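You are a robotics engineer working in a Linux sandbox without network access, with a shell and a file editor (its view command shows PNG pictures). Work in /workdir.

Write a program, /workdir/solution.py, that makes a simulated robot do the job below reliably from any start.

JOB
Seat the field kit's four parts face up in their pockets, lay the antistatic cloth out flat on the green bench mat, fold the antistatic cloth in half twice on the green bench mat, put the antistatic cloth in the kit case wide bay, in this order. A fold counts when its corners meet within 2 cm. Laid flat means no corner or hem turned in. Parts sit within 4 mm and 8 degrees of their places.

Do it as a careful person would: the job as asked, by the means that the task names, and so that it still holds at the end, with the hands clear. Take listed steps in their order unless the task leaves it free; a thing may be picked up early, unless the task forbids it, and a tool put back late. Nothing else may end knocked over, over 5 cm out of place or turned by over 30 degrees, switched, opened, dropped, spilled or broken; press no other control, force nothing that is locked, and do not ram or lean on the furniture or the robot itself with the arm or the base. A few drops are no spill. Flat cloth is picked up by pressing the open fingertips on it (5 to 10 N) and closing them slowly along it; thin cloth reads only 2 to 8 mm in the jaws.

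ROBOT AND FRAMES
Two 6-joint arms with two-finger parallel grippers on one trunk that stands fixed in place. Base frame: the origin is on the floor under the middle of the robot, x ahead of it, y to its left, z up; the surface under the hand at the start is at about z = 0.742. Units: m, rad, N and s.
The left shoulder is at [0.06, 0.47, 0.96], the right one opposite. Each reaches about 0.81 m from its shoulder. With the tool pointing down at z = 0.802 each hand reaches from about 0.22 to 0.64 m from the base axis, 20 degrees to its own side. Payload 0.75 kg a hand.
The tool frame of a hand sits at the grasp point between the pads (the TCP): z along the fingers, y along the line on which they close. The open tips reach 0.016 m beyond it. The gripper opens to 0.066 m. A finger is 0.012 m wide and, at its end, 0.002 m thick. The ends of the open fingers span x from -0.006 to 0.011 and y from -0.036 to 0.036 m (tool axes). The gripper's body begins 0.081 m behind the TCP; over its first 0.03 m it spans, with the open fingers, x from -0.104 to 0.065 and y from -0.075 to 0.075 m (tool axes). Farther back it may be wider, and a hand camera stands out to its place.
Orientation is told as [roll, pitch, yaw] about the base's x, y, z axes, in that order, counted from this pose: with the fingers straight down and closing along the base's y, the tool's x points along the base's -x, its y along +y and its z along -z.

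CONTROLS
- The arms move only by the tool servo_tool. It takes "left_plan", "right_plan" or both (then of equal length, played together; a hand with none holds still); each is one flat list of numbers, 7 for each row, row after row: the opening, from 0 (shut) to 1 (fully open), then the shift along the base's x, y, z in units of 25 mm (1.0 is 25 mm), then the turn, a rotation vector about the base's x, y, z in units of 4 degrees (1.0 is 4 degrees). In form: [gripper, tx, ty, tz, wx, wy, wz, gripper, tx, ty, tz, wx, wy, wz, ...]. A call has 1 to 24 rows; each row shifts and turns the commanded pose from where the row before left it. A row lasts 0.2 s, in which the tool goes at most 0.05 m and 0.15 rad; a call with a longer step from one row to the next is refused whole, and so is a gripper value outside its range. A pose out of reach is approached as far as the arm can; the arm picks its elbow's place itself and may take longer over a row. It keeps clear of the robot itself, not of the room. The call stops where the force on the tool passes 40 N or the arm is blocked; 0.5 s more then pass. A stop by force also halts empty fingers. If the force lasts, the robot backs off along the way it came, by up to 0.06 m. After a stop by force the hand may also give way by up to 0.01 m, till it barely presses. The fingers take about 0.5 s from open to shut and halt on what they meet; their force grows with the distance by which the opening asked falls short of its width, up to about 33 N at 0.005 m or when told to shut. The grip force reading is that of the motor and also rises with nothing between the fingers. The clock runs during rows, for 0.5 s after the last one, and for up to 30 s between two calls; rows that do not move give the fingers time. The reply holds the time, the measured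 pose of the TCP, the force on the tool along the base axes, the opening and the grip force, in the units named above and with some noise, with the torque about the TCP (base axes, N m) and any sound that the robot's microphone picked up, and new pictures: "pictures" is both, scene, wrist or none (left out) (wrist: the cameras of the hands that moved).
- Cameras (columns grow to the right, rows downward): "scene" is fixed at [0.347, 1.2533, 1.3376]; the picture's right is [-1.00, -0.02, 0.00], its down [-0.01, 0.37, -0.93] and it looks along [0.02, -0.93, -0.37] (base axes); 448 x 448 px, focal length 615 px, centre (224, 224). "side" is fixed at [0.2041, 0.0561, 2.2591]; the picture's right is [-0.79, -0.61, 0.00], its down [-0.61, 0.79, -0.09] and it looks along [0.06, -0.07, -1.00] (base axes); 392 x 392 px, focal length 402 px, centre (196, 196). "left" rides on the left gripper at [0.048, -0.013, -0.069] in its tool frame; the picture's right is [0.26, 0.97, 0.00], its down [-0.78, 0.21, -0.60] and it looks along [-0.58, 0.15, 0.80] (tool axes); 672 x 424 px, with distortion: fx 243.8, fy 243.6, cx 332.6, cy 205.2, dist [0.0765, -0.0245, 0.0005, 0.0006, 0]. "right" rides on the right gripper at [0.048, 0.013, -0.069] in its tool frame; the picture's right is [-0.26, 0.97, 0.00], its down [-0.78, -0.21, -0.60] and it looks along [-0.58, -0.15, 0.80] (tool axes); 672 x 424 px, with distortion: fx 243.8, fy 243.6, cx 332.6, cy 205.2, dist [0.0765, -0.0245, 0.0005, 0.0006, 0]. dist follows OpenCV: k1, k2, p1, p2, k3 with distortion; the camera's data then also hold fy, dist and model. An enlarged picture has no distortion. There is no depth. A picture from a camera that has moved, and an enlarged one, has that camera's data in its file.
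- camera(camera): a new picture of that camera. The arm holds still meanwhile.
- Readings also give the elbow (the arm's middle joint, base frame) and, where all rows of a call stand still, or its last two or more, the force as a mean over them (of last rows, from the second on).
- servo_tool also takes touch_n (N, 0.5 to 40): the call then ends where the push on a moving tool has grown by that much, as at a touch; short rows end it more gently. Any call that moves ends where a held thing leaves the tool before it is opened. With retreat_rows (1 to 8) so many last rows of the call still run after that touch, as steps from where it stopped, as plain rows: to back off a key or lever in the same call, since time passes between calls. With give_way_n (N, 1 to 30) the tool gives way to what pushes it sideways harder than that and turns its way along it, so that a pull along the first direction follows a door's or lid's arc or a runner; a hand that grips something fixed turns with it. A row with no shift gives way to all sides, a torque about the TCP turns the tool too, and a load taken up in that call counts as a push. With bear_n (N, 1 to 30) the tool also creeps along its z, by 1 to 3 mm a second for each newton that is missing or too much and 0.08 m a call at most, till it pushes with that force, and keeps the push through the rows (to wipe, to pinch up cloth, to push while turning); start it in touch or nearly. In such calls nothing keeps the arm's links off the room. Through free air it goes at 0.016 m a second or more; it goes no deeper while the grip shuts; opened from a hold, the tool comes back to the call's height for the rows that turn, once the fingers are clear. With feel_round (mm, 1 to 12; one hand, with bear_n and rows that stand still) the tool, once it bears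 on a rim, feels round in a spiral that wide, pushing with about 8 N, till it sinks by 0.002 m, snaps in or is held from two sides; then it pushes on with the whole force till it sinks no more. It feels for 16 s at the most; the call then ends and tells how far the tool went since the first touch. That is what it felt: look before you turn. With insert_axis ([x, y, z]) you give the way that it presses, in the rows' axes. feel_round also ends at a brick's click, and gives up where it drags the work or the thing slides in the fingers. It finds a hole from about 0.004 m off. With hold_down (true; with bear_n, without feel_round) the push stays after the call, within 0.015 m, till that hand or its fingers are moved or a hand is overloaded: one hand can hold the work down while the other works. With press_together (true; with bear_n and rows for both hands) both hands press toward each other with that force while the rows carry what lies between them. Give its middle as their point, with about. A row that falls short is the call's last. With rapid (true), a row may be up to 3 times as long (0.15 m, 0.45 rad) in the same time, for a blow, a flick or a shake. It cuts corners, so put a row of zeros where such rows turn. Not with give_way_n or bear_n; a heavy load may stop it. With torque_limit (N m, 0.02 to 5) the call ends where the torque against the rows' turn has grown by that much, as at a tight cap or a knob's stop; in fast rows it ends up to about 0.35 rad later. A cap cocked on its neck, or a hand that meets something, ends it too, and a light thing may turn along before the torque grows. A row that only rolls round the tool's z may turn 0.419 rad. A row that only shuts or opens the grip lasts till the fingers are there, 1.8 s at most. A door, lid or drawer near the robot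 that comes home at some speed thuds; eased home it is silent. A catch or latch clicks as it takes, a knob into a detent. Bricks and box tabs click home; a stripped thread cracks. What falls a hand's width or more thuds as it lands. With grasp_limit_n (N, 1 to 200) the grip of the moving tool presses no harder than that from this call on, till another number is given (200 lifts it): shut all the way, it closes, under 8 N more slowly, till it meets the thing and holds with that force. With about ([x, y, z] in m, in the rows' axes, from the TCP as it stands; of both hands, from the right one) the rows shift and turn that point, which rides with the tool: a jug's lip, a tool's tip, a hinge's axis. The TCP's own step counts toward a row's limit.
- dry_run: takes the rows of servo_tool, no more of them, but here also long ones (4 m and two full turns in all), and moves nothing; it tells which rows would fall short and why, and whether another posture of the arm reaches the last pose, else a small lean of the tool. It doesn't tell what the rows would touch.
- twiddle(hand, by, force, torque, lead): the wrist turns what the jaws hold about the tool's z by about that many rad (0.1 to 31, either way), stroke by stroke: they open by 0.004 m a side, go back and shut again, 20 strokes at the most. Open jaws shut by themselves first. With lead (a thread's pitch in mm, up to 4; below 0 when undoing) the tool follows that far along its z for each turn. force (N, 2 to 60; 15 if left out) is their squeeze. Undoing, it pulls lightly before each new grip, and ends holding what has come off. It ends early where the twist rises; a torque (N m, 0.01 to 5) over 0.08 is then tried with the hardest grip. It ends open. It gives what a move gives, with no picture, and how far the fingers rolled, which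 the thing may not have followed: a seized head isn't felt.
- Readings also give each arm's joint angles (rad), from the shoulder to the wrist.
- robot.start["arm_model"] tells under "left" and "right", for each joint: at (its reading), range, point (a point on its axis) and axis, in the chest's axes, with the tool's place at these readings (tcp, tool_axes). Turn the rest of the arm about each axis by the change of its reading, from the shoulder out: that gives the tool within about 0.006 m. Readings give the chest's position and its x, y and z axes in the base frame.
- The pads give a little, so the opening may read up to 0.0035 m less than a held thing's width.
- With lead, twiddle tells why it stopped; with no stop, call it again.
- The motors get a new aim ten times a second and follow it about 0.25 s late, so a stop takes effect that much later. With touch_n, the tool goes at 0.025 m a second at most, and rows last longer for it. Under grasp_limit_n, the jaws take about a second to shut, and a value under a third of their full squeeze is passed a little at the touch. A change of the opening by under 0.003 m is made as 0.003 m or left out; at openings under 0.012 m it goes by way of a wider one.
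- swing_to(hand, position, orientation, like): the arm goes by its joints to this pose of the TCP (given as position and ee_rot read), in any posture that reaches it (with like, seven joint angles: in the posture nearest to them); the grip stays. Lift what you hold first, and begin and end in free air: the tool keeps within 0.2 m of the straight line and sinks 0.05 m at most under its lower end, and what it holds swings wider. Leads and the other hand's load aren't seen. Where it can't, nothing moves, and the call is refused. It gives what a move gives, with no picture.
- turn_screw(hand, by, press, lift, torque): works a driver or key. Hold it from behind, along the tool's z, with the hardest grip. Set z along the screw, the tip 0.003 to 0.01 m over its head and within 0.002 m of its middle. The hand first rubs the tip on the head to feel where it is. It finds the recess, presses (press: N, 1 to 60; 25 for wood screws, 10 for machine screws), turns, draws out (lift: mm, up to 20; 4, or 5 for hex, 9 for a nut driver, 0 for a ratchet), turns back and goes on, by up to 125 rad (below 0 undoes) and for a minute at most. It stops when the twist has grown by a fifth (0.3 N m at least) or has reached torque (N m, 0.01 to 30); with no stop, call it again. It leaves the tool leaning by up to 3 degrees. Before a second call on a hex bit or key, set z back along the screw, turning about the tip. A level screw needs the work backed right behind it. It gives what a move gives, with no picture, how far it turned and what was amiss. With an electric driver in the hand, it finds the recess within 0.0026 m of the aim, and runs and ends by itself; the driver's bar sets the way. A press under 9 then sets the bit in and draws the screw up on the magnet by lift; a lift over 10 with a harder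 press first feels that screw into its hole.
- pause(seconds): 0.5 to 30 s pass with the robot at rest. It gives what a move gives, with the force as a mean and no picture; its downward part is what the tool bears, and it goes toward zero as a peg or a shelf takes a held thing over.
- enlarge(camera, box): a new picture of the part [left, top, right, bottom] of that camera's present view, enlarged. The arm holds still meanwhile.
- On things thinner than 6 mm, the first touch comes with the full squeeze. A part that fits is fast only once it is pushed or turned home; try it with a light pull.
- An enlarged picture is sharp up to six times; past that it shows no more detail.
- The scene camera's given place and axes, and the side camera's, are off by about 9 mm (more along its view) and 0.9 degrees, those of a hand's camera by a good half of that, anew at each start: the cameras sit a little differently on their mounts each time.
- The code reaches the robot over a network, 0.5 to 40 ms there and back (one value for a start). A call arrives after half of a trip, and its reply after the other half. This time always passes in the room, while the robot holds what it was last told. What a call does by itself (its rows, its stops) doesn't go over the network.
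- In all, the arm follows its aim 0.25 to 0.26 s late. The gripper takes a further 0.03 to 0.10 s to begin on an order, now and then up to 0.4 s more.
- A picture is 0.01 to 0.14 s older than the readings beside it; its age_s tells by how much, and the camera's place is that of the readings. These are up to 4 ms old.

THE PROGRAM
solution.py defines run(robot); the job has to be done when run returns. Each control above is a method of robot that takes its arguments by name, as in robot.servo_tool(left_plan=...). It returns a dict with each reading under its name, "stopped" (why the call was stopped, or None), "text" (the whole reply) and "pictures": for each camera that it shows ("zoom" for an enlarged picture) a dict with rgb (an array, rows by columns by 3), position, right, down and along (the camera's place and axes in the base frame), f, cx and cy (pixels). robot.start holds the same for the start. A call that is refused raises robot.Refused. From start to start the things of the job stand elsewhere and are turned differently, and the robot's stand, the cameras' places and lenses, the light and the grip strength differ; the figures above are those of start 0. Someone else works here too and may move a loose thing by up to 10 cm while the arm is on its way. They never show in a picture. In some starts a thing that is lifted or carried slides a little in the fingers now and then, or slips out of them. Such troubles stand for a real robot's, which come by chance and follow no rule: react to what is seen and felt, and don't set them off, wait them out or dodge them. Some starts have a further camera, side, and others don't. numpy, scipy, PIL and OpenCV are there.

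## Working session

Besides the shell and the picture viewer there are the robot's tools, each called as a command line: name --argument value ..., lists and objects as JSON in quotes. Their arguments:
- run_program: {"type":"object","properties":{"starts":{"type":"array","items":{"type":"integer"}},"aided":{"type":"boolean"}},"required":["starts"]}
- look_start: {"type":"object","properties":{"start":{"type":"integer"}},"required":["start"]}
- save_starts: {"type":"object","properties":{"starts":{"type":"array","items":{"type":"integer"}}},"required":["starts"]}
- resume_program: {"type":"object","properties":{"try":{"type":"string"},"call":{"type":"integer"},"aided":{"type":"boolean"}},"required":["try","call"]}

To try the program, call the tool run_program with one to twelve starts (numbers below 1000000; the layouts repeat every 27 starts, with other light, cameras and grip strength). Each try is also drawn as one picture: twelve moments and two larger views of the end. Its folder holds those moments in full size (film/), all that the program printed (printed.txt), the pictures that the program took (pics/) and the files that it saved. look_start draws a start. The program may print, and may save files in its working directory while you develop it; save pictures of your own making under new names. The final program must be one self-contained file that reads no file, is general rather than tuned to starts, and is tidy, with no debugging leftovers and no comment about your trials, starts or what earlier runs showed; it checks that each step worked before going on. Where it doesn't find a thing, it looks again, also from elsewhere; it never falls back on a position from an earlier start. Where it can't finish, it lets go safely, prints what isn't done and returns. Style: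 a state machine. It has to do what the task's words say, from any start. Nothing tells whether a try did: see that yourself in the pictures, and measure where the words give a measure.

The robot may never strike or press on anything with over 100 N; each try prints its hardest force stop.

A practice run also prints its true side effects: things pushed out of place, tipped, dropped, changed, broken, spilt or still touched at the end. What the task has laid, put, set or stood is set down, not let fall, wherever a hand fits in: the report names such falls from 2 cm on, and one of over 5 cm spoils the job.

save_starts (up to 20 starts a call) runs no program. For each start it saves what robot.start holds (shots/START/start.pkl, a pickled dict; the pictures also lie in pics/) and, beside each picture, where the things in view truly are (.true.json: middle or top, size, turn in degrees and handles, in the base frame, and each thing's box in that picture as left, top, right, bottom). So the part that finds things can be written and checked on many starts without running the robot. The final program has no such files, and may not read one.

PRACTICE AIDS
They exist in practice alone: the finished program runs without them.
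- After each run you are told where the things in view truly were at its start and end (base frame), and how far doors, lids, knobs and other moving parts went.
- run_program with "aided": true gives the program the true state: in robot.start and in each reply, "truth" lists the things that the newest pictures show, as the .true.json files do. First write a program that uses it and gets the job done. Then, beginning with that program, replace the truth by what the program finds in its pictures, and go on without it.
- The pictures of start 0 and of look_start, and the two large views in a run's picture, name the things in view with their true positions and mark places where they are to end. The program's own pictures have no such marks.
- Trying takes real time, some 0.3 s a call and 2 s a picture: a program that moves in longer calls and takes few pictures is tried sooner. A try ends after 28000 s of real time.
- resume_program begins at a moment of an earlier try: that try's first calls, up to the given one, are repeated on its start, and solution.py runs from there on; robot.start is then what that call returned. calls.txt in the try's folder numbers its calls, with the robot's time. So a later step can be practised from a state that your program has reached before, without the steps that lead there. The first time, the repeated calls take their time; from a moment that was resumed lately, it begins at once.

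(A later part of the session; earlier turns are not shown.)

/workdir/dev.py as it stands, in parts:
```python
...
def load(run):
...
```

```bash
cd /workdir; cat src/40_survey.py; cat f2.py | head -120; cat e10m.py
```

```text
# ---------------------------------------------------------------- calibration

BENCH_HEIGHT = 0.742
MAT_HALF = np.array([0.228, 0.218])
MAT_THICKNESS = 0.002
FINGER_EDGE = np.array([[-0.0067, 0.0, -0.004], [-0.0025, 0.0, 0.016], [0.0074, 0.0, 0.016],
                        [0.0074, 0.0016, 0.016], [0.0109, 0.0125, -0.004]])
SIDES = np.array([[1.0, 0.0], [0.0, 1.0], [-1.0, 0.0], [0.0, -1.0]])
SURVEY_POSTURES = [(0.38, 0.1, 1.29, 0.0, -0.15), (0.50, 0.2, 1.21, -0.5, 0.0), (0.42, -0.25, 1.13, 0.5, 0.0),
                   (0.52, -0.3, 1.2, 0.2, -0.1), (0.55, -0.05, 1.12, -0.4, 0.4), (0.45, 0.15, 1.1, -0.9, 0.1)]


class Mat(Frame):
    """The bench mat: its place, the height of its top and its edges as seen from the robot."""

    def __init__(self, x, y, yaw, level):
        super().__init__(x, y, yaw)
        self.level = level
        (self.near, self.right), (self.far, self.left) = self.centre - MAT_HALF, self.centre + MAT_HALF


def find_camera_mount(arm, pictures):
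    """Where the hand's camera sits, from the open fingers, which stay dark in all its pictures."""
    bright = np.median([picture["rgb"].max(-1) for picture in pictures], 0).astype(np.float32)
    view = View(pictures[0], *arm.told_mount)
    fingers = blobs(bright < (np.percentile(bright, 10) + np.median(bright[:120])) / 2, 3000)[:2]
    if len(fingers) < 2:
        raise Trouble("the fingers don't show in the %s camera" % arm.name)
    arm.fingers = grow(fingers[0] | fingers[1], 4)
    fingers.sort(key=lambda mask: np.nonzero(mask)[1].mean())
    tips, edges, models = [], [], []
    for mask, side in zip(fingers, (-1, 1)):
        edge = outline(mask)
        tips.append(edge[np.argmax(edge @ (view.pixels([0, 0, 0.06]) - np.argwhere(mask).mean(0)[::-1]))])
        edge = edge[np.linalg.norm(edge - tips[-1], axis=1) < 50]
        edges.append(sharpen(bright, edge, outward(mask, edge), 3.0))
        models.append((FINGER_EDGE + [0, arm.gap / 2, 0]) * [1, side, 1])

    def tip_errors(shift):
        return (view.pixels(np.array([model[2] for model in models]) - shift) - tips).ravel()

    def edge_errors(shift):
        return np.concatenate([distance_to_path(edge, view.pixels(model - shift)) for edge, model in zip(edges, models)])

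    rough = least_squares(tip_errors, np.zeros(3), x_scale=0.001)
    fine = least_squares(edge_errors, rough.x, x_scale=0.001, loss="soft_l1")
    if np.median(fine.fun) > 1.5:
        raise Trouble("the fingers' outline in the %s camera isn't clear" % arm.name)
    return arm.told_mount[0] + fine.x


def calibrate(pictures, height):
    """Fits both arms' joint offsets and the mat's place to the mat's border in all pictures."""
    arms = list(pictures)
    seats, sightings = {}, []
    for arm in arms:
        arm.gains = white_balance([picture["rgb"].astype(np.float32) for picture in pictures[arm]])
        seats[arm] = find_camera_mount(arm, pictures[arm])
        for picture in pictures[arm]:
            view = arm.view(picture)
            points, along = mat_border(view)
            ground = view.on_level(points, height)
            tangent = (view.on_level(points + along, height) - ground)[:, :2]
            sightings.append((arm, arm.joints_at(picture), view.rays(points), ground[:, :2],
                              np.arctan2(tangent[:, 1], tangent[:, 0])))
    ground, angles = np.vstack([s[3] for s in sightings]), np.concatenate([s[4] for s in sightings])
    if len(ground) < 200:
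        raise Trouble("too little of the mat's border is seen")
    yaw = np.angle(np.exp(4j * angles).sum()) / 4
    centre = np.percentile(ground, [5, 95], axis=0).mean(0)
    sides = [np.round((s[4] - yaw) / (np.pi / 2) + 1).astype(int) % 4 for s in sightings]
    first = np.r_[centre, yaw, height, MAT_HALF, np.zeros(18)]
    spread = np.r_[1.0, 1.0, 1.0, 0.004, 0.001, 0.001, np.tile([0.02, 0.015, 0.02, 0.05, 0.04, 0.06] + [0.008] * 3, 2)]

    def apply(numbers):
        for arm, own in zip(arms, numbers[6:].reshape(2, 9)):
            arm.offsets, twist = own[:6].copy(), turn(own[6:])
            arm.mount = arm.TIP + twist @ (seats[arm] - arm.TIP), twist @ arm.told_mount[1]

    def errors(numbers):
        apply(numbers)
        mat, found = Frame(*numbers[:3]), []
        for (arm, joints, rays, _, _), side in zip(sightings, sides):
            eye, axes = arm.eye(joints)
            points = meet_level(eye, rays @ axes.T, numbers[3])
            beyond = (mat.to_local(points)[:, :2] * SIDES[side]).sum(1) - numbers[4:6][side % 2]
            found.append(beyond * 240 / np.linalg.norm(points - eye, axis=1))
        return np.concatenate(found)

    numbers = first
    for scale in (20.0, 4.0, 1.0):
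        def weighed(x):
            found = errors(x)
            return np.r_[np.sign(found) * scale * np.sqrt(np.log1p((found / scale) ** 2)), 3 * (x - first) / spread]
        numbers = least_squares(weighed, numbers, x_scale=np.minimum(spread, 0.02), max_nfev=15).x
    found = abs(errors(numbers))
    if np.mean(found < 2.0) < 0.7:
        raise Trouble("the pictures of the mat don't agree")
    return Mat(*numbers[:4])


def parked(arm):
    return np.array([0.27, 0.5 * arm.side, 1.05]), tool_axes(0.0)


def hanging_from(wrist, axes, arm):
    """The pose whose wrist is at the given point."""
    return wrist + axes[:, 2] * (arm.kin.hand + TIP_LENGTH), axes


def survey(rig, nudge=0.0):
    """Views the mat from several postures of each arm and calibrates on it."""
    border = []
    for arm in rig.arms:
        view = rig.look(arm)
        border.append(view.on_level(mat_border(view)[0], BENCH_HEIGHT)[:, :2])
    border = np.vstack(border)
    centre = np.percentile(border, [5, 95], axis=0).mean(0) if len(border) > 20 else np.array([0.5, 0.0])
    pictures = {}
    for arm, other in (rig.arms[::-1], rig.arms):
        pictures[arm], paths = [], {other: [parked(other)]}
        arm.opening = FULL_OPENING
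        for radius, swing, height, twist, tilt in SURVEY_POSTURES:
            bearing = arm.bearing(centre) - arm.side * (swing + nudge)
            wrist = at(arm.kin.shoulder[:2] + radius * direction(bearing), height)
            yaw = (heading(centre - wrist[:2]) + bearing) / 2 - arm.side * twist
            rig.move({**paths, arm: [hanging_from(wrist, tool_axes(yaw, tilt), arm)]})
            pictures[arm].append(rig.picture(arm))
            paths = {}
    return calibrate(pictures, BENCH_HEIGHT)
def cloth_chart(views, low, high, z):
    chart = Chart(low, high, z, 0.0015); votes = weights = shown_rgb = 0
    for view in views:
        rgb, shown = chart.draw(view); mask, bright = cloth_mask(rgb); sight = chart.points - view.position
        weight = shrink(shown & (bright > 40), 3) * (sight[..., 2] / np.linalg.norm(sight, axis=-1)) ** 12
        votes, weights, shown_rgb = votes + weight * mask, weights + weight, shown_rgb + weight[..., None] * rgb
    W.im=np.clip(shown_rgb/(weights[...,None]+1e-20),0,255).astype(np.uint8); W.ch=chart
    return chart, votes > 0.5 * weights + 1e-20, weights > 0
def laid_end(rig, guess, width):
    """Frame of the free end: x into the cloth, origin in the middle of the hem."""
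    views=[rig.look(a) for a in rig.arms]
    chart,mask,known=cloth_chart(views,(0.18,-0.8),(0.82,0.25),W.z+0.002)
    mask=blobs(grow(shrink(mask,2),2),500)[0]; cells=outline(mask); normals=outward(mask,cells)
    keep=sample(known.astype(float),cells+4*normals)>0.99
    pts=chart.places(cells[keep]+0.5*normals[keep]); normals=normals[keep][:,::-1]@guess.axes; local=guess.to_local(pts)
    hem=(normals[:,0]<-0.8)&(abs(local[:,0])<0.07)&(abs(local[:,1])<width/2+0.03); side=(abs(normals[:,1])>0.8)&(local[:,0]<np.median(local[hem,0])+0.07)&(abs(normals[:,1]*local[:,1]-width/2)<0.05)
    def errors(x):
        f=Frame(*x[:3]); return np.r_[f.to_local(pts[hem])[:,0],abs(f.to_local(pts[side])[:,1])-x[3]/2,x[3]-width,0.05*guess.to_local(x[:2])[1]]
    fit=least_squares(errors,np.r_[guess.numbers(),width],loss='soft_l1',f_scale=0.002); f=Frame(*fit.x[:3])
    log('end',fit.x,guess.numbers(),hem.sum(),(side&(local[:,1]>0)).sum(),(side&(local[:,1]<0)).sum(),np.median(abs(fit.fun)),K(rig.robot))
    W.k+=1; W.tag='end'; draw([(f.to_base([0,s*fit.x[3]/2]),f.yaw+np.pi/2,0.02) for s in(1,-1)]+[(f.centre,f.yaw,fit.x[3])])
    return f,fit.x[3]

def put_on(rig,P,end,w,offsets,pitch,splay,h,order):
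    L,R=rig.arms; n=direction(end.yaw); base=P.poses(end.centre,h,end.yaw+np.pi/2)
    lat={R:-(w/2-offsets[R][1])}; lat[L]=lat[R]+P.span
    if w>0.3: m=(offsets[R][1]-offsets[L][1])/2; lat={a:m+a.side*P.span/2 for a in rig.arms}
    goal={a:end.to_base([offsets[a][0],lat[a]]) for a in rig.arms}; c=(goal[L]+goal[R])/2; a2=P.angle+wrap(heading(goal[L]-goal[R])-P.angle)
    P.carry([(c+0.07*n,0.085,a2,np.array(pitch)/2,splay),(c+0.015*n,0.035,a2,pitch,splay)],0.08)
    g=P.poses(c,h,a2,pitch,splay); rig.move({a:[g[a]] for a in g},0.05); rig.settle(g,0.002,3)
    log('placed',[(a.pose()[0]-at(goal[a],W.z))*1e3 for a in rig.arms],K(rig.robot)); scene_zoom(rig,at(c,W.z+0.02),0.3)
    for A in order:
        for a in A: a.opening=0.03
        rig.move({a:[(a.pose()[0]-0.012*at(n,0),a.pose()[1])] for a in A},0.03); rig.grip({a:0.03 for a in A},1,pictures='wrist')
        rig.move({a:[(a.pose()[0]+at(-0.025*n,0.06),a.pose()[1])] for a in A},0.1)
def offsets_of(held,corner,u,v): return {a:((held[a].held-corner[a])@v,abs((held[a].held-corner[a])@u)) for a in held}
def spread(k):
    k=np.array(k,float); d=np.linalg.norm(k[:,None]-k,axis=-1); return np.sort(d[np.triu_indices(4,1)]).round().astype(int).tolist()
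def fold1(rig):
    L,R=rig.arms; near=W.mat.centre[0]-MAT_HALF[0]; left=W.mat.centre[1]+MAT_HALF[1]
    sh=look_cloth(rig,'flat',W.mat.centre+[-0.05,0]); nl,nr,fr,fl=quad(sh); log('quad',nl,nr,fr,fl)
    u=unit(nl-nr); v=np.array([u[1],-u[0]]); corner={L:nl,R:nr}
    held=take_up(rig,W.z,{a:[Pinch.at_edge(corner[a]-a.side*u*0.05,v,b) for b in(0.028,0.034,0.04)] for a in rig.arms},9)
    off=offsets_of(held,corner,u,v); log('off',list(off.values())); place=Frame(near+0.025,min(left-0.195,-0.14),0)
    P=Pair(rig,W.z); P.span=np.linalg.norm(held[L].held-held[R].held); D=SIDE-np.mean([o[0] for o in off.values()]); a0=P.angle; a1=np.pi/2
    def st(s,h,sp=(0,0)): return place.to_base([s,0]),h,a1,(0,0),sp
    body=P.centre+0.08*v
    P.carry([((P.centre+body)/2,0.12,a0),(body,0.25,a0),(body,D+0.03,a0),st(-0.02,D+0.03)],0.14)
    rig.grip({L:0,R:0},3); log('hung',L.gap,R.gap,K(rig.robot),L.pose()[0],R.pose()[0])
    P.carry([st(-0.02,D+0.005),st(0.06,D-0.035),st(0.195,0.2),st(0.235,0.115),st(0.15,0.125,(-0.1,-0.35))],0.1); rig.grip({L:0,R:0},2)
    end,w=laid_end(rig,place,SIDE-0.002)
    put_on(rig,P,end,w,off,(0,0),(0,0),0.014,[rig.arms]); print('fold1',K(rig.robot),spread(K(rig.robot)))
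def fold2(rig):
    L,R=rig.arms; near=W.mat.centre[0]-MAT_HALF[0]; left=W.mat.centre[1]+MAT_HALF[1]
    sh=look_cloth(rig,'fold1',W.mat.centre+[-0.1,0]); nl,nr,fr,fl=quad(sh); log('quad',nl,nr,fr,fl,spread(K(rig.robot))); zoom(rig,R,nl,0.2)
    u=unit(fl-nl); v=np.array([u[1],-u[0]]); corner={L:fl,R:nl}; width=np.linalg.norm(fl-nl)
    held=take_up(rig,W.z,{R:[Pinch.at_edge(nl+u*0.04,v,b,lean=0.3) for b in(0.036,0.044)]},8)
    p=R.pose(); rig.move({R:[within_reach(R,at(held[R].held,p[0][2]),R.yaw,W.z,[(-u,0.4),(v,0.4)])]},pictures='wrist')
    held.update(take_up(rig,W.z,{L:[Pinch.at_edge(fl-u*0.018,v,b) for b in(0.034,0.044)]},8))
    off=offsets_of(held,corner,u,v); log('off',list(off.values()))
    P=Pair(rig,W.z); P.span=np.linalg.norm(held[L].held-held[R].held); a0=heading(u); D=SIDE-0.036; c0=(held[L].held+held[R].held)/2
    e0=(nr+fr)/2; tow=max(0,min(left-0.185,-0.1)-e0[1]); e1=e0-tow*v; side=(c0-e0)@u; sp=(0.35,0.35)
    def st(s,h,sp=sp,x=0): return e1-v*s+u*(side+x),h,a0,(0,0),sp
    P.carry([(c0,0.06,a0,(0,0),sp),st(D-tow*0.6-0.03,0.13),st(D-0.05,0.13)],0.08); log('towed',K(rig.robot),e1); scene_zoom(rig,at(e1-0.15*v,W.z+0.06),0.35)
    P.carry([st(0.22,0.14),st(0.15,0.135,(0.7,0.0),-0.01)],0.08); rig.grip({L:0,R:0},2)
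    end,w=laid_end(rig,Frame(*e1,heading(-v)),np.linalg.norm(fr-nr))
    end=Frame(*end.centre,end.yaw); n=direction(end.yaw); kc=end.to_base([0,w/2]); a2=end.yaw-np.pi/2
    goal={R:end.to_base([off[R][0],w/2-off[R][1]])}; goal[L]=goal[R]+direction(a2)*P.span; c=(goal[L]+goal[R])/2; pit=np.array([0.0,-0.6])
    P.carry([(c+0.07*n,0.095,a2,pit/2,sp),(c+0.015*n,0.045,a2,pit,sp)],0.08)
    g=P.poses(c,0.02,a2,pit,sp); rig.move({a:[g[a]] for a in g},0.05); rig.settle(g,0.002,3)
    log('placed',[(a.pose()[0]-at(goal[a],W.z))*1e3 for a in rig.arms],K(rig.robot)); scene_zoom(rig,at(c,W.z+0.02),0.3)
    for a in (L,R):
        a.opening=0.03; rig.move({a:[(a.pose()[0]-0.012*at(n,0),a.pose()[1])]},0.03); rig.grip({a:0.03},1,pictures='wrist')
        rig.move({a:[(a.pose()[0]+at(-0.015*n*(a is R),0.06),a.pose()[1])]},0.1)
    sh=look_cloth(rig,'fold2',W.mat.centre+[-0.05,0.0]); zoom(rig,R,sh.centre,0.3); scene_zoom(rig,at(sh.centre,W.z+0.02),0.3); print('fold2',K(rig.robot),spread(K(rig.robot)))
WHICH=4
def run(robot):
    global log
    robot=Logged(robot); log=robot.say; rig=resumed(robot); L,R=rig.arms
    try:
        near=W.mat.centre[0]-MAT_HALF[0]; left=W.mat.centre[1]+MAT_HALF[1]
        sh=look_cloth(rig,'fold1',W.mat.centre+[-0.1,0]); nl,nr,fr,fl=quad(sh); log('quad',nl,nr,fr,fl)
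        mn,mf=(nl+nr)/2,(fl+fr)/2; u=unit(mf-mn); v=np.array([u[1],-u[0]])
        opt={L:[Pinch(mn+i*u,u,o,0.002,'scoopfold',None,0.25) for i,o in((0.008,0.032),(0.014,0.044))]}
        opt[R]=[Pinch(mf-i*u,-u,o,0.003,'scoop2',None,0.2) for i,o in((0.022,0.062),(0.024,0.064))]
        held=pinch(rig,opt,8)
        way=direction(np.radians(15))
        hang_fold(rig,held,np.array([near+0.23,0.0]),way,rot=-1.3)
        sh=look_cloth(rig,'fold2',W.mat.centre+[-0.05,0.03]); zoom(rig,R,sh.centre,0.3); scene_zoom(rig,at(sh.centre,W.z),0.3)
        rig.move({R:[park(R)]})
        C=sh.c[np.argmax(sh.c@direction(np.radians(60)))]; u=unit(sh.centre-C)
        held=pinch(rig,{L:[Pinch(C+i*u,u,o,0.003,'packet',None) for i,o in((0.016,0.044),(0.02,0.052))]},8)
        base=L.pose(); bay=W.mat.to_base([0.065,0.362]); p=base[0]
        P=lambda x,y,h: shift_pose(L,base,np.array([x,y,W.z+h]))
        end=bay+[0.075,0.075]
        rig.move({L:[P(p[0]+0.03,p[1]+0.04,0.06)]},0.08); scene_zoom(rig,L.pose()[0]-0.04*UP,0.3)
        rig.move({L:[P(end[0]-0.07,end[1]-0.12,0.07)]},0.08); scene_zoom(rig,L.pose()[0]-0.04*UP,0.3)
        rig.move({L:[P(end[0]-0.04,end[1]-0.03,0.05)]},0.08); scene_zoom(rig,L.pose()[0]-0.04*UP,0.3)
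        rig.move({L:[P(end[0]-0.015,end[1],0.035),P(end[0],end[1],0.018)]},0.08); log(L.gap)
        release(rig,[L],0.02); rig.move({L:[over(L,bay,0.0,1.25)]}); rig.grip({L:FULL_OPENING},2); scene_zoom(rig,at(bay,W.z),0.3); zoom(rig,L,bay,0.3); log(robot.truth['antistatic cloth']['own_corners'],robot.truth['antistatic cloth']['lies_open'])
    finally: robot.save({a.name:(a.offsets,a.mount,a.gains) for a in rig.arms})
```

```bash
cd /workdir; cat src/20_camera.py; cat dev.py; cat lg.sh; cat mm.py; cat mkres.py; ls runs | tail -20
```

```text
# ---------------------------------------------------------------- pictures

MAT_TINT = np.array([-0.38, -0.14])


class View:
    """A picture with its lens and the place it was taken from."""

    def __init__(self, picture, position, axes):
        self.rgb = np.asarray(picture["rgb"], np.float32)
        self.position, self.axes = position, axes
        self.focal = np.array([picture["f"], picture.get("fy", picture["f"])])
        self.centre = np.array([picture["cx"], picture["cy"]]) - 0.5
        self.hidden = None
        self.lens = np.array(picture.get("dist", np.zeros(5)), float)

    def _distortion(self, x, y):
        k1, k2, p1, p2, k3 = self.lens
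        r2 = np.minimum(x * x + y * y, 3.0)
        return (1 + r2 * (k1 + r2 * (k2 + r2 * k3)),
                2 * p1 * x * y + p2 * (r2 + 2 * x * x), 2 * p2 * x * y + p1 * (r2 + 2 * y * y))

    def pixels(self, points):
        local = (np.asarray(points, float) - self.position) @ self.axes
        depth = np.maximum(local[..., 2], 1e-3)
        x, y = local[..., 0] / depth, local[..., 1] / depth
        scale, dx, dy = self._distortion(x, y)
        return np.stack([x * scale + dx, y * scale + dy], -1) * self.focal + self.centre

    def rays(self, pixels):
        """Lines of sight in the camera's own axes."""
        seen = (np.asarray(pixels, float) - self.centre) / self.focal
        x, y = seen[..., 0], seen[..., 1]
        for _ in range(10):
            scale, dx, dy = self._distortion(x, y)
            x, y = (seen[..., 0] - dx) / scale, (seen[..., 1] - dy) / scale
        return np.stack([x, y, np.ones_like(x)], -1)

    def on_level(self, pixels, z):
        return meet_level(self.position, self.rays(pixels) @ self.axes.T, z)

    def inside(self, pixels, margin=0):
        rows, columns = self.rgb.shape[:2]
        return np.all((pixels >= margin) & (pixels <= np.array([columns, rows]) - 1 - margin), -1)


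def meet_level(origin, rays, z):
    return origin + rays * ((z - origin[2]) / np.minimum(rays[..., 2], -0.05))[..., None]


def sample(image, pixels):
    return map_coordinates(image, [pixels[..., 1], pixels[..., 0]], order=1, mode="nearest")


def smooth(image, sigma):
    return cv2.GaussianBlur(np.asarray(image, np.float32), (0, 0), sigma)


def disc(radius):
    return cv2.getStructuringElement(cv2.MORPH_ELLIPSE, (2 * radius + 1, 2 * radius + 1))


def grow(mask, radius):
    return cv2.dilate(mask.astype(np.uint8), disc(radius)) > 0


def shrink(mask, radius):
    return cv2.erode(mask.astype(np.uint8), disc(radius)) > 0


def blobs(mask, least_area):
    """The connected patches of a mask, largest first."""
    _, labels, stats, _ = cv2.connectedComponentsWithStats(mask.astype(np.uint8))
    order = 1 + np.argsort(-stats[1:, cv2.CC_STAT_AREA])
    return [labels == i for i in order if stats[i, cv2.CC_STAT_AREA] >= least_area]


def outline(mask):
    contours, _ = cv2.findContours(mask.astype(np.uint8), cv2.RETR_EXTERNAL, cv2.CHAIN_APPROX_NONE)
    return max(contours, key=len)[:, 0].astype(float)


def outward(mask, points):
    down, right = np.gradient(smooth(mask, 2.0))
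    normals = -np.stack([sample(right, points), sample(down, points)], -1)
    return normals / (np.linalg.norm(normals, axis=-1, keepdims=True) + 1e-9)


def sharpen(signal, points, normals, span=4.0):
    """Moves edge points along their normals to where the signal is half way through its step."""
    steps = np.arange(-span, span + 0.1, 0.5)
    values = sample(signal, points[:, None] + normals[:, None] * steps[:, None])
    share = np.clip((values - values[:, -1:]) / (values[:, :1] - values[:, -1:] + 1e-6), 0, 1)
    return points + normals * (steps[0] + (share.sum(1) - 0.5) * 0.5)[:, None]


def tints(rgb):
    """Log red and blue over green, and brightness."""
    rgb = smooth(rgb, 0.7) + 3
    return np.log(rgb[..., 0] / rgb[..., 1]), np.log(rgb[..., 2] / rgb[..., 1]), rgb.max(-1)


def mat_mask(rgb):
    red, blue, bright = tints(rgb)
    return (red < -0.17) & (red > -0.75) & (blue > red + 0.03) & (blue < 0.12) & (bright > 55)


def white_balance(pictures):
    """Channel gains that give the mat its usual tint."""
    colours = np.vstack([rgb[shrink(mat_mask(rgb), 4)] for rgb in pictures]) + 3
    if len(colours) < 2000:
        return np.ones(3, np.float32)
    red, blue = np.exp(MAT_TINT - np.median(np.log(colours[:, [0, 2]] / colours[:, [1]]), 0))
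    return np.array([red, 1, blue], np.float32)


def mat_border(view):
    """Pixels where the mat meets the wood, and a second pixel a little outside each."""
    patches = blobs(grow(shrink(mat_mask(view.rgb), 1), 1), 1500)
    if not patches:
        return np.zeros((0, 2)), np.zeros((0, 2))
    points = np.vstack([outline(patch)[::5] for patch in patches])
    normals = outward(np.any(patches, 0), points)
    red, blue, bright = tints(view.rgb)
    beyond = points + 6 * normals
    wood = ((abs(sample(red, beyond) - 0.13) < 0.13) & (abs(sample(blue, beyond) + 0.28) < 0.2)
            & (sample(bright, beyond) > 75) & view.inside(points, 8))
    points, normals = points[wood], normals[wood]
    points = sharpen(smooth(view.rgb[..., 1] - view.rgb[..., 0], 0.7), points + normals, normals, 5.0)
    return points, np.stack([-normals[:, 1], normals[:, 0]], -1)


def distance_to_path(points, path):
    start, step = path[:-1], np.diff(path, axis=0)
    share = np.clip(((points[:, None] - start) * step).sum(-1) / ((step * step).sum(-1) + 1e-12), 0, 1)
    return np.linalg.norm(points[:, None] - start - share[..., None] * step, axis=-1).min(1)


class Chart:
    """A grid on a level plane: rows run along the base's x, columns along its y."""

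    def __init__(self, low, high, z, step):
        self.low, self.z, self.step = np.array(low, float), z, step
        x, y = np.meshgrid(np.arange(low[0], high[0], step), np.arange(low[1], high[1], step), indexing="ij")
        self.points = np.stack([x, y, np.full_like(x, z)], -1)

    def draw(self, view):
        """The view as seen from straight above, and where it shows the plane at all."""
        pixels = view.pixels(self.points).astype(np.float32)
        shown = view.inside(pixels, 1) & ((self.points - view.position) @ view.axes[:, 2] > 0.02)
        if view.hidden is not None:
            shown &= cv2.remap(view.hidden.astype(np.uint8), pixels, None, cv2.INTER_NEAREST) == 0
        return cv2.remap(view.rgb, pixels, None, cv2.INTER_LINEAR), shown

    def places(self, cells):
        return self.low + np.asarray(cells, float)[..., ::-1] * self.step

    def cells(self, places):
        return ((np.asarray(places, float)[..., :2] - self.low) / self.step)[..., ::-1]
import glob,pickle,sys
exec([l for l in open('/workdir/src/dev_draw.py') if l.startswith('class X')][0])
def log(*a): pass
exec(''.join(open(f).read() for f in sorted(glob.glob('/workdir/src/[0-9]*.py'))))
np.set_printoptions(suppress=True,precision=4,linewidth=170)
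class FakeRobot:
    def __init__(s,start): s.start=start
def load(run):
    L,extra=pickle.load(open(glob.glob(f'/workdir/runs/{run}')[0]+'/log.pkl','rb'))
    for n,kw,r in L:
        for p in r['pictures'].values(): p['rgb']=cv2.imdecode(p['rgb'],1)
    st=L[0][2]
    if 'arm_model' not in st or 'left' not in st['pictures'] or 'right' not in st['pictures']: st=pickle.load(open('/workdir/shots/%s/start.pkl'%run.split('start')[1],'rb'))
    rig=Rig(FakeRobot(st))
    for a in rig.arms:
        if extra and a.name in extra: a.offsets,a.mount,a.gains=extra[a.name][:3]; a.fingers=(list(extra[a.name])+[None])[3]
    V={}
    for i,(n,kw,r) in enumerate(L):
        if 'left_position' in r: [a.read(r) for a in rig.arms]
        if n in('camera','enlarge') and kw['camera'] in('left','right'):
            a=getattr(rig,kw['camera']); V[i]=a.view(list(r['pictures'].values())[0]); V[i].pose=a.pose(); V[i].gap=a.gap; V[i].arm=a.name; V[i].truth={t['name']:t for t in r.get('truth') or []}
    return L,rig,V,extra
def ortho(v,x0,x1,y0,y1,z,res):
    X,Y=np.meshgrid(np.arange(x1,x0,-res),np.arange(y1,y0,-res),indexing='ij')
    px=v.pixels(np.stack([X,Y,np.full_like(X,z)],-1)).astype(np.float32)
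    return np.clip(cv2.remap(v.rgb,px[...,0],px[...,1],cv2.INTER_CUBIC),0,255).astype(np.uint8)
def show(ims,cols,out='/workdir/v/a.png',sc=1):
    h=max(i.shape[0] for i in ims); w=max(i.shape[1] for i in ims)
    ims=[cv2.copyMakeBorder(np.clip(i,0,255).astype(np.uint8),0,h-i.shape[0]+2,0,w-i.shape[1]+2,0) for i in ims]
    while len(ims)%cols: ims.append(np.zeros_like(ims[0]))
    m=np.vstack([np.hstack(ims[r:r+cols]) for r in range(0,len(ims),cols)])[:,:,::-1]
    cv2.imwrite(out,m if sc==1 else cv2.resize(m,None,fx=sc,fy=sc,interpolation=cv2.INTER_AREA))

def calls(L,rig,ids,arms=('left','right')):
    for i in ids:
        n,kw,r=L[i]
        if 'left_position' not in r: print(i,n); continue
        for a in rig.arms:
            if a.name in arms:
                a.read(r); p,ax=a.pose(); plan=kw.get(a.name+'_plan')
                print(i,n[:5],a.name[0],'rows',len(plan)//7 if plan else 0,'tip',p,'tilt %.2f'%np.arccos(-ax[2,2]),'q',a.joints[:3].round(2),'F',np.array(r[a.name+'_force']),'gap',a.gap,{k:v for k,v in kw.items() if 'plan' not in k},(r['stopped'] or '')[:30])
# usage: lg.sh RUN_start [grep]
grep -E "${2:-.}" runs/$1/log.txt | python -c "
import sys,re
for l in sys.stdin: print(re.sub(r' +',' ',re.sub(r'(\d+\.\d)\d+(?![\d]*e)',lambda m:m.group(0)[:5] if m.group(0).startswith('0.') else m.group(1),l.rstrip())).replace('[ ','[').replace(' ]',']').replace(', ',',')[:${3:-170}])"
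import sys,glob,cv2,numpy as np
# usage: run-prefix scale starts... -> v/a.png rows = starts
run,sc=sys.argv[1],float(sys.argv[2]); rows=[]
for s in sys.argv[3:]:
    s,_,rng=s.partition(':'); fs=sorted(glob.glob(f'runs/{run}_start{s}/m*.png'))
    if rng: a,b=rng.split('-'); fs=fs[int(a):int(b) if b else None]
    ims=[cv2.resize(cv2.imread(f)[:,:int(__import__("os").environ.get("WW",999))],None,fx=sc,fy=sc,interpolation=cv2.INTER_AREA) for f in fs]
    h=max(i.shape[0] for i in ims); r=np.hstack([cv2.copyMakeBorder(i,0,h-i.shape[0]+2,0,2,0) for i in ims]); cv2.putText(r,s,(3,h-5),0,0.6,(255,255,255),2); rows.append(r)
w=max(r.shape[1] for r in rows); cv2.imwrite('v/a.png',np.vstack([cv2.copyMakeBorder(r,0,0,0,w-r.shape[1],0) for r in rows]))
from dev import *
import base64,zlib
D=[]
for name in sys.argv[1:]:
    L,rig,V,extra=load(name)
    st={k:v for k,v in L[0][2].items() if k not in('text','truth')}; st['pictures']={c:{k:(v.tolist() if hasattr(v,'tolist') else v) for k,v in p.items() if k!='rgb'} for c,p in st['pictures'].items()}
    keys=np.array([[r['time'],*r['left_position'],*r['right_position']] for n,kw,r in L if 'left_position' in r],np.float32)
    D.append((name,keys,st,extra['mat'],{a.name:(a.offsets,a.mount,a.gains,np.packbits(a.fingers).tobytes(),a.fingers.shape) for a in rig.arms},{k:v for k,v in extra.items() if k not in('left','right','mat')}))
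    print(name,[(i,n[0]) for i,(n,kw,r) in enumerate(L)][-6:])
open('res.py','w').write('''
def resumed(robot):
    import base64,zlib
    D=pickle.loads(zlib.decompress(base64.b64decode(%r)))
    r=robot.pause(seconds=0.5); key=np.array([r['time'],*r['left_position'],*r['right_position']])
    W.name,_,robot.start,m,A,W.more=min(D,key=lambda d:(abs(d[1]-key)@[0.001,1,1,1,1,1,1]).min()); rig=Rig(robot); log('resumed',W.name)
    for a in rig.arms:
        a.offsets,a.mount,a.gains,f,sh=A[a.name]; a.fingers=np.unpackbits(np.frombuffer(f,np.uint8))[:sh[0]*sh[1]].reshape(sh)>0
        a.read(r); a.opening=FULL_OPENING if a.gap>0.06 else (0 if a.gap<0.01 else a.gap)
    return rig,Mat(*m)
'''%base64.b64encode(zlib.compress(pickle.dumps(D))))
045_start17
046_start16
046_start20
046_start23
046_start3
046_start5
046_start7
047_start5
048_start16
048_start20
048_start3
048_start5
048_start7
049_start5
050_start16
050_start20
050_start26
050_start3
050_start5
050_start7
```

```bash
cd /workdir; cat t.py | head -30; for s in 3 5 7 16 20 26; do echo "== $s"; sh lg.sh 050_start$s "TRUE|seat\?" 120; done; python - <<'E'
from dev import *
L,rig,V,extra=load('050_start5')
for n,kw,r in L[::-1]:
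    t=[t for t in r.get('truth') or [] if 'cloth' in t['name']]
    if t: print(t); break
E
```

```text
import re,sys,numpy as np
for s in sys.argv[2:]:
    o=[]; lines=open(f'runs/{sys.argv[1]}_start{s}/log.txt').read().split('\n')
    for k,l in enumerate(lines):
        n=[float(x) for x in re.findall(r'-?\d+\.?\d*(?:e-?\d+)?',' '.join(l.split()[3:]))]
        if ' gripped ' in l: o.append('\n  G')
        if ' crept ' in l:
            d=[]
            for m in lines[k+1:]:
                if ' down ' not in m: break
                d=[float(x) for x in re.findall(r'-?\d+\.?\d*(?:e-?\d+)?',' '.join(m.split()[3:]))]
            o.append('(%.1f,%.1f)'%(n[0],n[1])+('->%.1f,%.1f%s'%(d[0],d[1],'IN' if d[3]<7 else 'x') if d else ''))
        if ' seat? ' in l: o.append('seat '+str(np.round(n,1).tolist()).replace(' ',''))
    print(s,*o)
== 3
153 t130 TRUE [1.2,-1.0,0.0,0.0,0.0]
153 t130 seat? fuse pack [0.340 0.078 1.0] -0.163 2.5 0.197 138
238 t198 TRUE [1.2,-0.8,0.0,0.0,0.0]
238 t198 seat? cord reel [0.534 -0.049 1.2] 0.0 4.8 0.405 146
349 t289 TRUE [0.2,-0.4,0.0,0.0,0.0]
349 t289 seat? strap tester [-0.649 -0.635 1.3] 0.390 4.2 0.312 182
390 t325 TRUE [0.2,0.0,2.0,0.0,0.0]
390 t325 seat? earthing block [-0.709 0.006 0.375] 0.052 4.9 0.349 156
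== 5
126 t118 TRUE [-0.8,1.0,0.0,0.0,0.0]
126 t118 seat? fuse pack [-1.3 0.872 1.4] -0.626 3.9 0.414 149
164 t151 TRUE [0.2,0.2,0.0,0.0,0.0]
164 t151 seat? cord reel [0.732 0.724 1.0] 0.0 5.9 0.441 151
202 t185 TRUE [0.2,-0.4,0.0,0.0,0.0]
202 t185 seat? strap tester [-1.1 0.034 1.6] 0.328 5.1 0.382 180
252 t226 TRUE [0.2,-1.0,2.0,0.0,0.0]
252 t226 seat? earthing block [0.223 -0.173 1.2] 0.776 4.9 0.451 151
== 7
129 t110 TRUE [0.2,1.0,0.0,0.0,0.0]
129 t110 seat? fuse pack [-1.1 0.998 -0.348] -0.243 4.2 0.396 117
164 t141 TRUE [0.2,-0.8,0.0,0.0,0.0]
164 t141 seat? cord reel [0.246 -0.221 0.742] 0.0 7.2 0.630 129
200 t174 TRUE [0.2,-0.4,0.0,0.0,0.0]
200 t174 seat? strap tester [-1.0 0.138 1.4] 0.453 3.9 0.269 165
235 t204 TRUE [0.2,-1.0,2.0,1.0,0.0]
235 t204 seat? earthing block [-0.861 -0.469 0.028] 0.512 4.5 0.334 136
== 16
79 t72 TRUE [-0.8,-0.0,0.0,0.0,0.0]
79 t72 seat? fuse pack [-0.972 0.661 -0.069] -1.2 3.1 0.312 135
543 t441 TRUE [0.2,-0.8,0.0,0.0,0.0]
543 t441 seat? cord reel [0.337 0.613 1.9] 0.0 7.6 0.594 138
580 t475 TRUE [1.2,-0.4,0.0,-1.0,0.0]
580 t475 seat? strap tester [-1.5 -1.3 2.8] 0.098 4.6 0.367 175
615 t506 TRUE [0.2,-1.0,2.0,0.0,0.0]
615 t506 seat? earthing block [-1.1 0.059 1.3] 0.193 4.9 0.347 138
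== 20
237 t198 TRUE [0.2,-1.0,0.0,0.0,0.0]
237 t198 seat? fuse pack [-0.359 -0.244 1.1] -0.157 1.8 0.183 132
327 t270 TRUE [1.2,0.2,0.0,0.0,0.0]
327 t270 seat? cord reel [-0.563 1.0 1.3] 0.0 5.4 0.434 135
366 t305 TRUE [0.2,-1.4,0.0,0.0,0.0]
366 t305 seat? strap tester [-1.5 -0.516 2.2] 0.409 4.4 0.331 165
434 t361 TRUE [0.2,-1.0,2.0,0.0,0.0]
434 t361 seat? earthing block [-0.627 0.330 1.2] 0.017 4.0 0.354 141
== 26
76 t68 TRUE [0.2,-1.0,0.0,0.0,0.0]
76 t68 seat? fuse pack [-1.3 0.893 0.402] -0.813 3.5 0.287 111
156 t133 TRUE [-1.8,2.2,0.0,0.0,0.0]
156 t133 seat? cord reel [-2.2 2.4 -0.238] 0.0 4.5 0.645 117
194 t167 TRUE [0.2,0.6,0.0,0.0,0.0]
194 t167 seat? strap tester [-2.2 -0.637 3.5] 0.175 5.5 0.396 164
234 t202 TRUE [0.2,-0.0,2.0,0.0,0.0]
234 t202 seat? earthing block [-1.2 -0.264 0.880] 0.307 4.6 0.419 141
[{'name': 'antistatic cloth', 'centre': [0.457, -0.467, 0.759], 'corners': [[0.339, -0.492, 0.748], [0.507, -0.593, 0.741], [0.581, -0.519, 0.752], [0.428, -0.375, 0.759]], 'top_z': 0.806, 'own_corners': [[0.35, -0.495, 0.741], [0.424, -0.414, 0.741], [0.533, -0.535, 0.741], [0.507, -0.593, 0.741]], 'lies_open': 0.26}]
```

```bash
cd /workdir; python t.py 050 16 20 3 | cut -c1-900; sh lg.sh 050_start16 "sight|crept" 150 | sed -n 5,16p
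```

```text
16 
  G (0.2,-0.4)->-0.6,-0.1IN seat [-1.0,0.7,-0.1,-1.3,3.2,0.3,135.0] 
  G (0.4,-0.6)->1.0,-0.4x (0.0,-0.2)->2.2,-1.7x (0.8,-0.0)->1.7,-1.0x (-0.2,-0.2)->0.3,-0.4x (-0.3,0.3)->1.3,-1.1x (-0.1,-0.2)->1.1,-2.1x (0.1,-0.0)->2.4,-0.4x (0.7,0.1)->-0.3,-2.2x (0.6,-0.4)->1.8,-1.3x (-0.2,0.3)->-0.1,-0.4x 
  G (-0.0,-0.2)->1.3,-1.1x (-0.0,0.7)->1.7,-1.8x (0.9,-0.3)->1.4,-1.1x (-0.3,0.1)->2.0,-2.4x (-0.1,-0.4)->0.9,-0.7x (-0.0,0.4)->2.1,-3.1x (-0.2,-0.1)->1.5,-0.6x (0.5,0.5)->1.1,-1.6x (0.7,-0.9) (0.1,-0.5)->0.5,0.2x 
  G (-0.5,-0.1)->1.7,-1.0x (-0.4,-0.0)->2.2,-1.5x (0.1,0.4)->3.1,-1.7x (0.1,0.2)->0.7,-1.6x (-0.2,0.1)->1.3,-0.0x (1.2,-0.1) (0.1,0.4)->0.8,-0.3IN seat [0.3,0.6,1.9,0.0,7.6,0.6,138.0] 
  G (-0.1,-0.1)->0.6,-1.4IN seat [-1.6,-1.4,2.9,0.1,4.7,0.4,175.0] 
  G (0.1,-0.4)->0.6,-0.5IN seat [-1.2,0.1,1.3,0.2,4.9,0.3,138.0]
20 
  G (0.2,0.5)->0.9,-0.6x (0.2,0.2)->1.8,-1.8x (0.4,-0.0)->2.5,-1.0x (-0.2,-0.1)->-0.4,-0.5x (0.4,0.2)->0.1,-0.3x (0.6,0.3)->0.8,-2.7x (-0.2,0.1)->3.2,-0.1x (0.2,0.1)->0.1,-2.1x (-0.2,-0.1)->1.8,-1.4x (-0.3,-0.1)->0.7,-0.2x 
  G (-0.1,-0.3)->0.3,-0.3IN seat [-0.4,-0.2,1.1,-0.2,1.9,0.2,132.0] 
  G (-0.4,-0.1)->1.1,-1.8x (0.4,-0.6)->1.0,-0.8x (0.3,0.1)->3.5,-2.3x (0.3,-0.2)->-0.5,-0.7x (-0.2,-0.0)->0.1,0.5IN seat [-0.6,1.0,1.4,0.0,5.4,0.4,135.0] 
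  G (0.2,0.3)->0.3,-0.7IN seat [-1.6,-0.5,2.3,0.4,4.4,0.3,165.0] 
  G (0.1,0.6)->-0.1,-0.7x (-0.0,-0.4)->1.0,-0.7x (0.6,0.0)->0.6,-0.1IN seat [-0.6,0.3,1.3,0.0,4.0,0.4,141.0]
3 
  G (0.4,0.3)->0.5,-0.6x (0.8,0.5)->0.8,-2.0x (-0.2,0.3)->1.9,-0.6x (-0.1,0.2)->-0.4,-0.8x (0.1,-0.2)->0.3,0.4IN seat [0.3,0.1,1.0,-0.2,2.6,0.2,138.0] 
  G (0.7,0.2)->0.2,-1.2x (-0.5,-0.0)->0.9,-1.1x (0.1,-0.5)->0.9,-0.5IN seat [0.5,-0.0,1.2,0.0,4.9,0.4,146.0] 
  G (0.9,-0.6) (0.0,0.4)->1.1,-0.5x (0.3,-0.2)->1.0,-0.7x (0.6,1.2) (-0.3,0.2)->1.4,0.4x (-0.2,0.2)->0.3,-1.2IN seat [-0.6,-0.6,1.3,0.4,4.2,0.3,182.0] 
  G (0.8,-0.4)->-0.9,0.4IN seat [-0.7,0.0,0.4,0.1,4.9,0.3,156.0]
111 t98 sight [-0.239 -0.085 -0.188] 0.523 197 [1.5 0.547 1.4] [0.018 0.629 0.001] 0.333 100
116 t102 crept [0.400 -0.627 2.2] [-0.132 0.727 -0.726] [0.2,0.2,12.0,0.0,1.0]
126 t110 sight [-0.343 0.223 0.090] 0.578 192 [1.3 0.945 1.5] [0.003 -0.234 -0.000] 0.310 96
130 t113 crept [0.011 -0.230 -0.124] [0.028 -0.380 -0.192] [-0.8,0.2,15.0,0.0,0.0]
137 t118 sight [-0.206 0.156 -0.029] 0.481 189 [1.6 0.939 1.6] [0.012 0.382 -0.000] 0.334 99
142 t122 crept [0.781 -0.019 1.0] [-0.160 0.281 -0.103] [0.2,0.2,14.0,0.0,1.0]
152 t130 sight [0.342 -0.502 -0.045] 0.648 197 [1.5 0.719 1.5] [0.017 0.066 -0.000] 0.286 99
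156 t133 crept [-0.196 -0.216 -0.428] [-0.421 0.154 0.334] [-0.8,0.2,15.0,0.0,1.0]
166 t140 sight [-0.054 -0.144 -0.005] 0.860 193 [1.6 0.418 1.2] [0.008 0.030 -0.000] 0.341 94
172 t145 crept [-0.261 0.271 0.027] [0.116 0.225 -0.334] [0.2,1.2,14.0,0.0,0.0]
179 t150 sight [-0.095 0.195 -0.098] 0.486 191 [1.3 0.635 5.1] [-0.007 -1.0 -0.002] 0.256 147
183 t153 crept [-0.144 -0.243 0.444] [0.230 -1.1 -0.220] [-0.8,-0.8,14.0,0.0,1.0]
```

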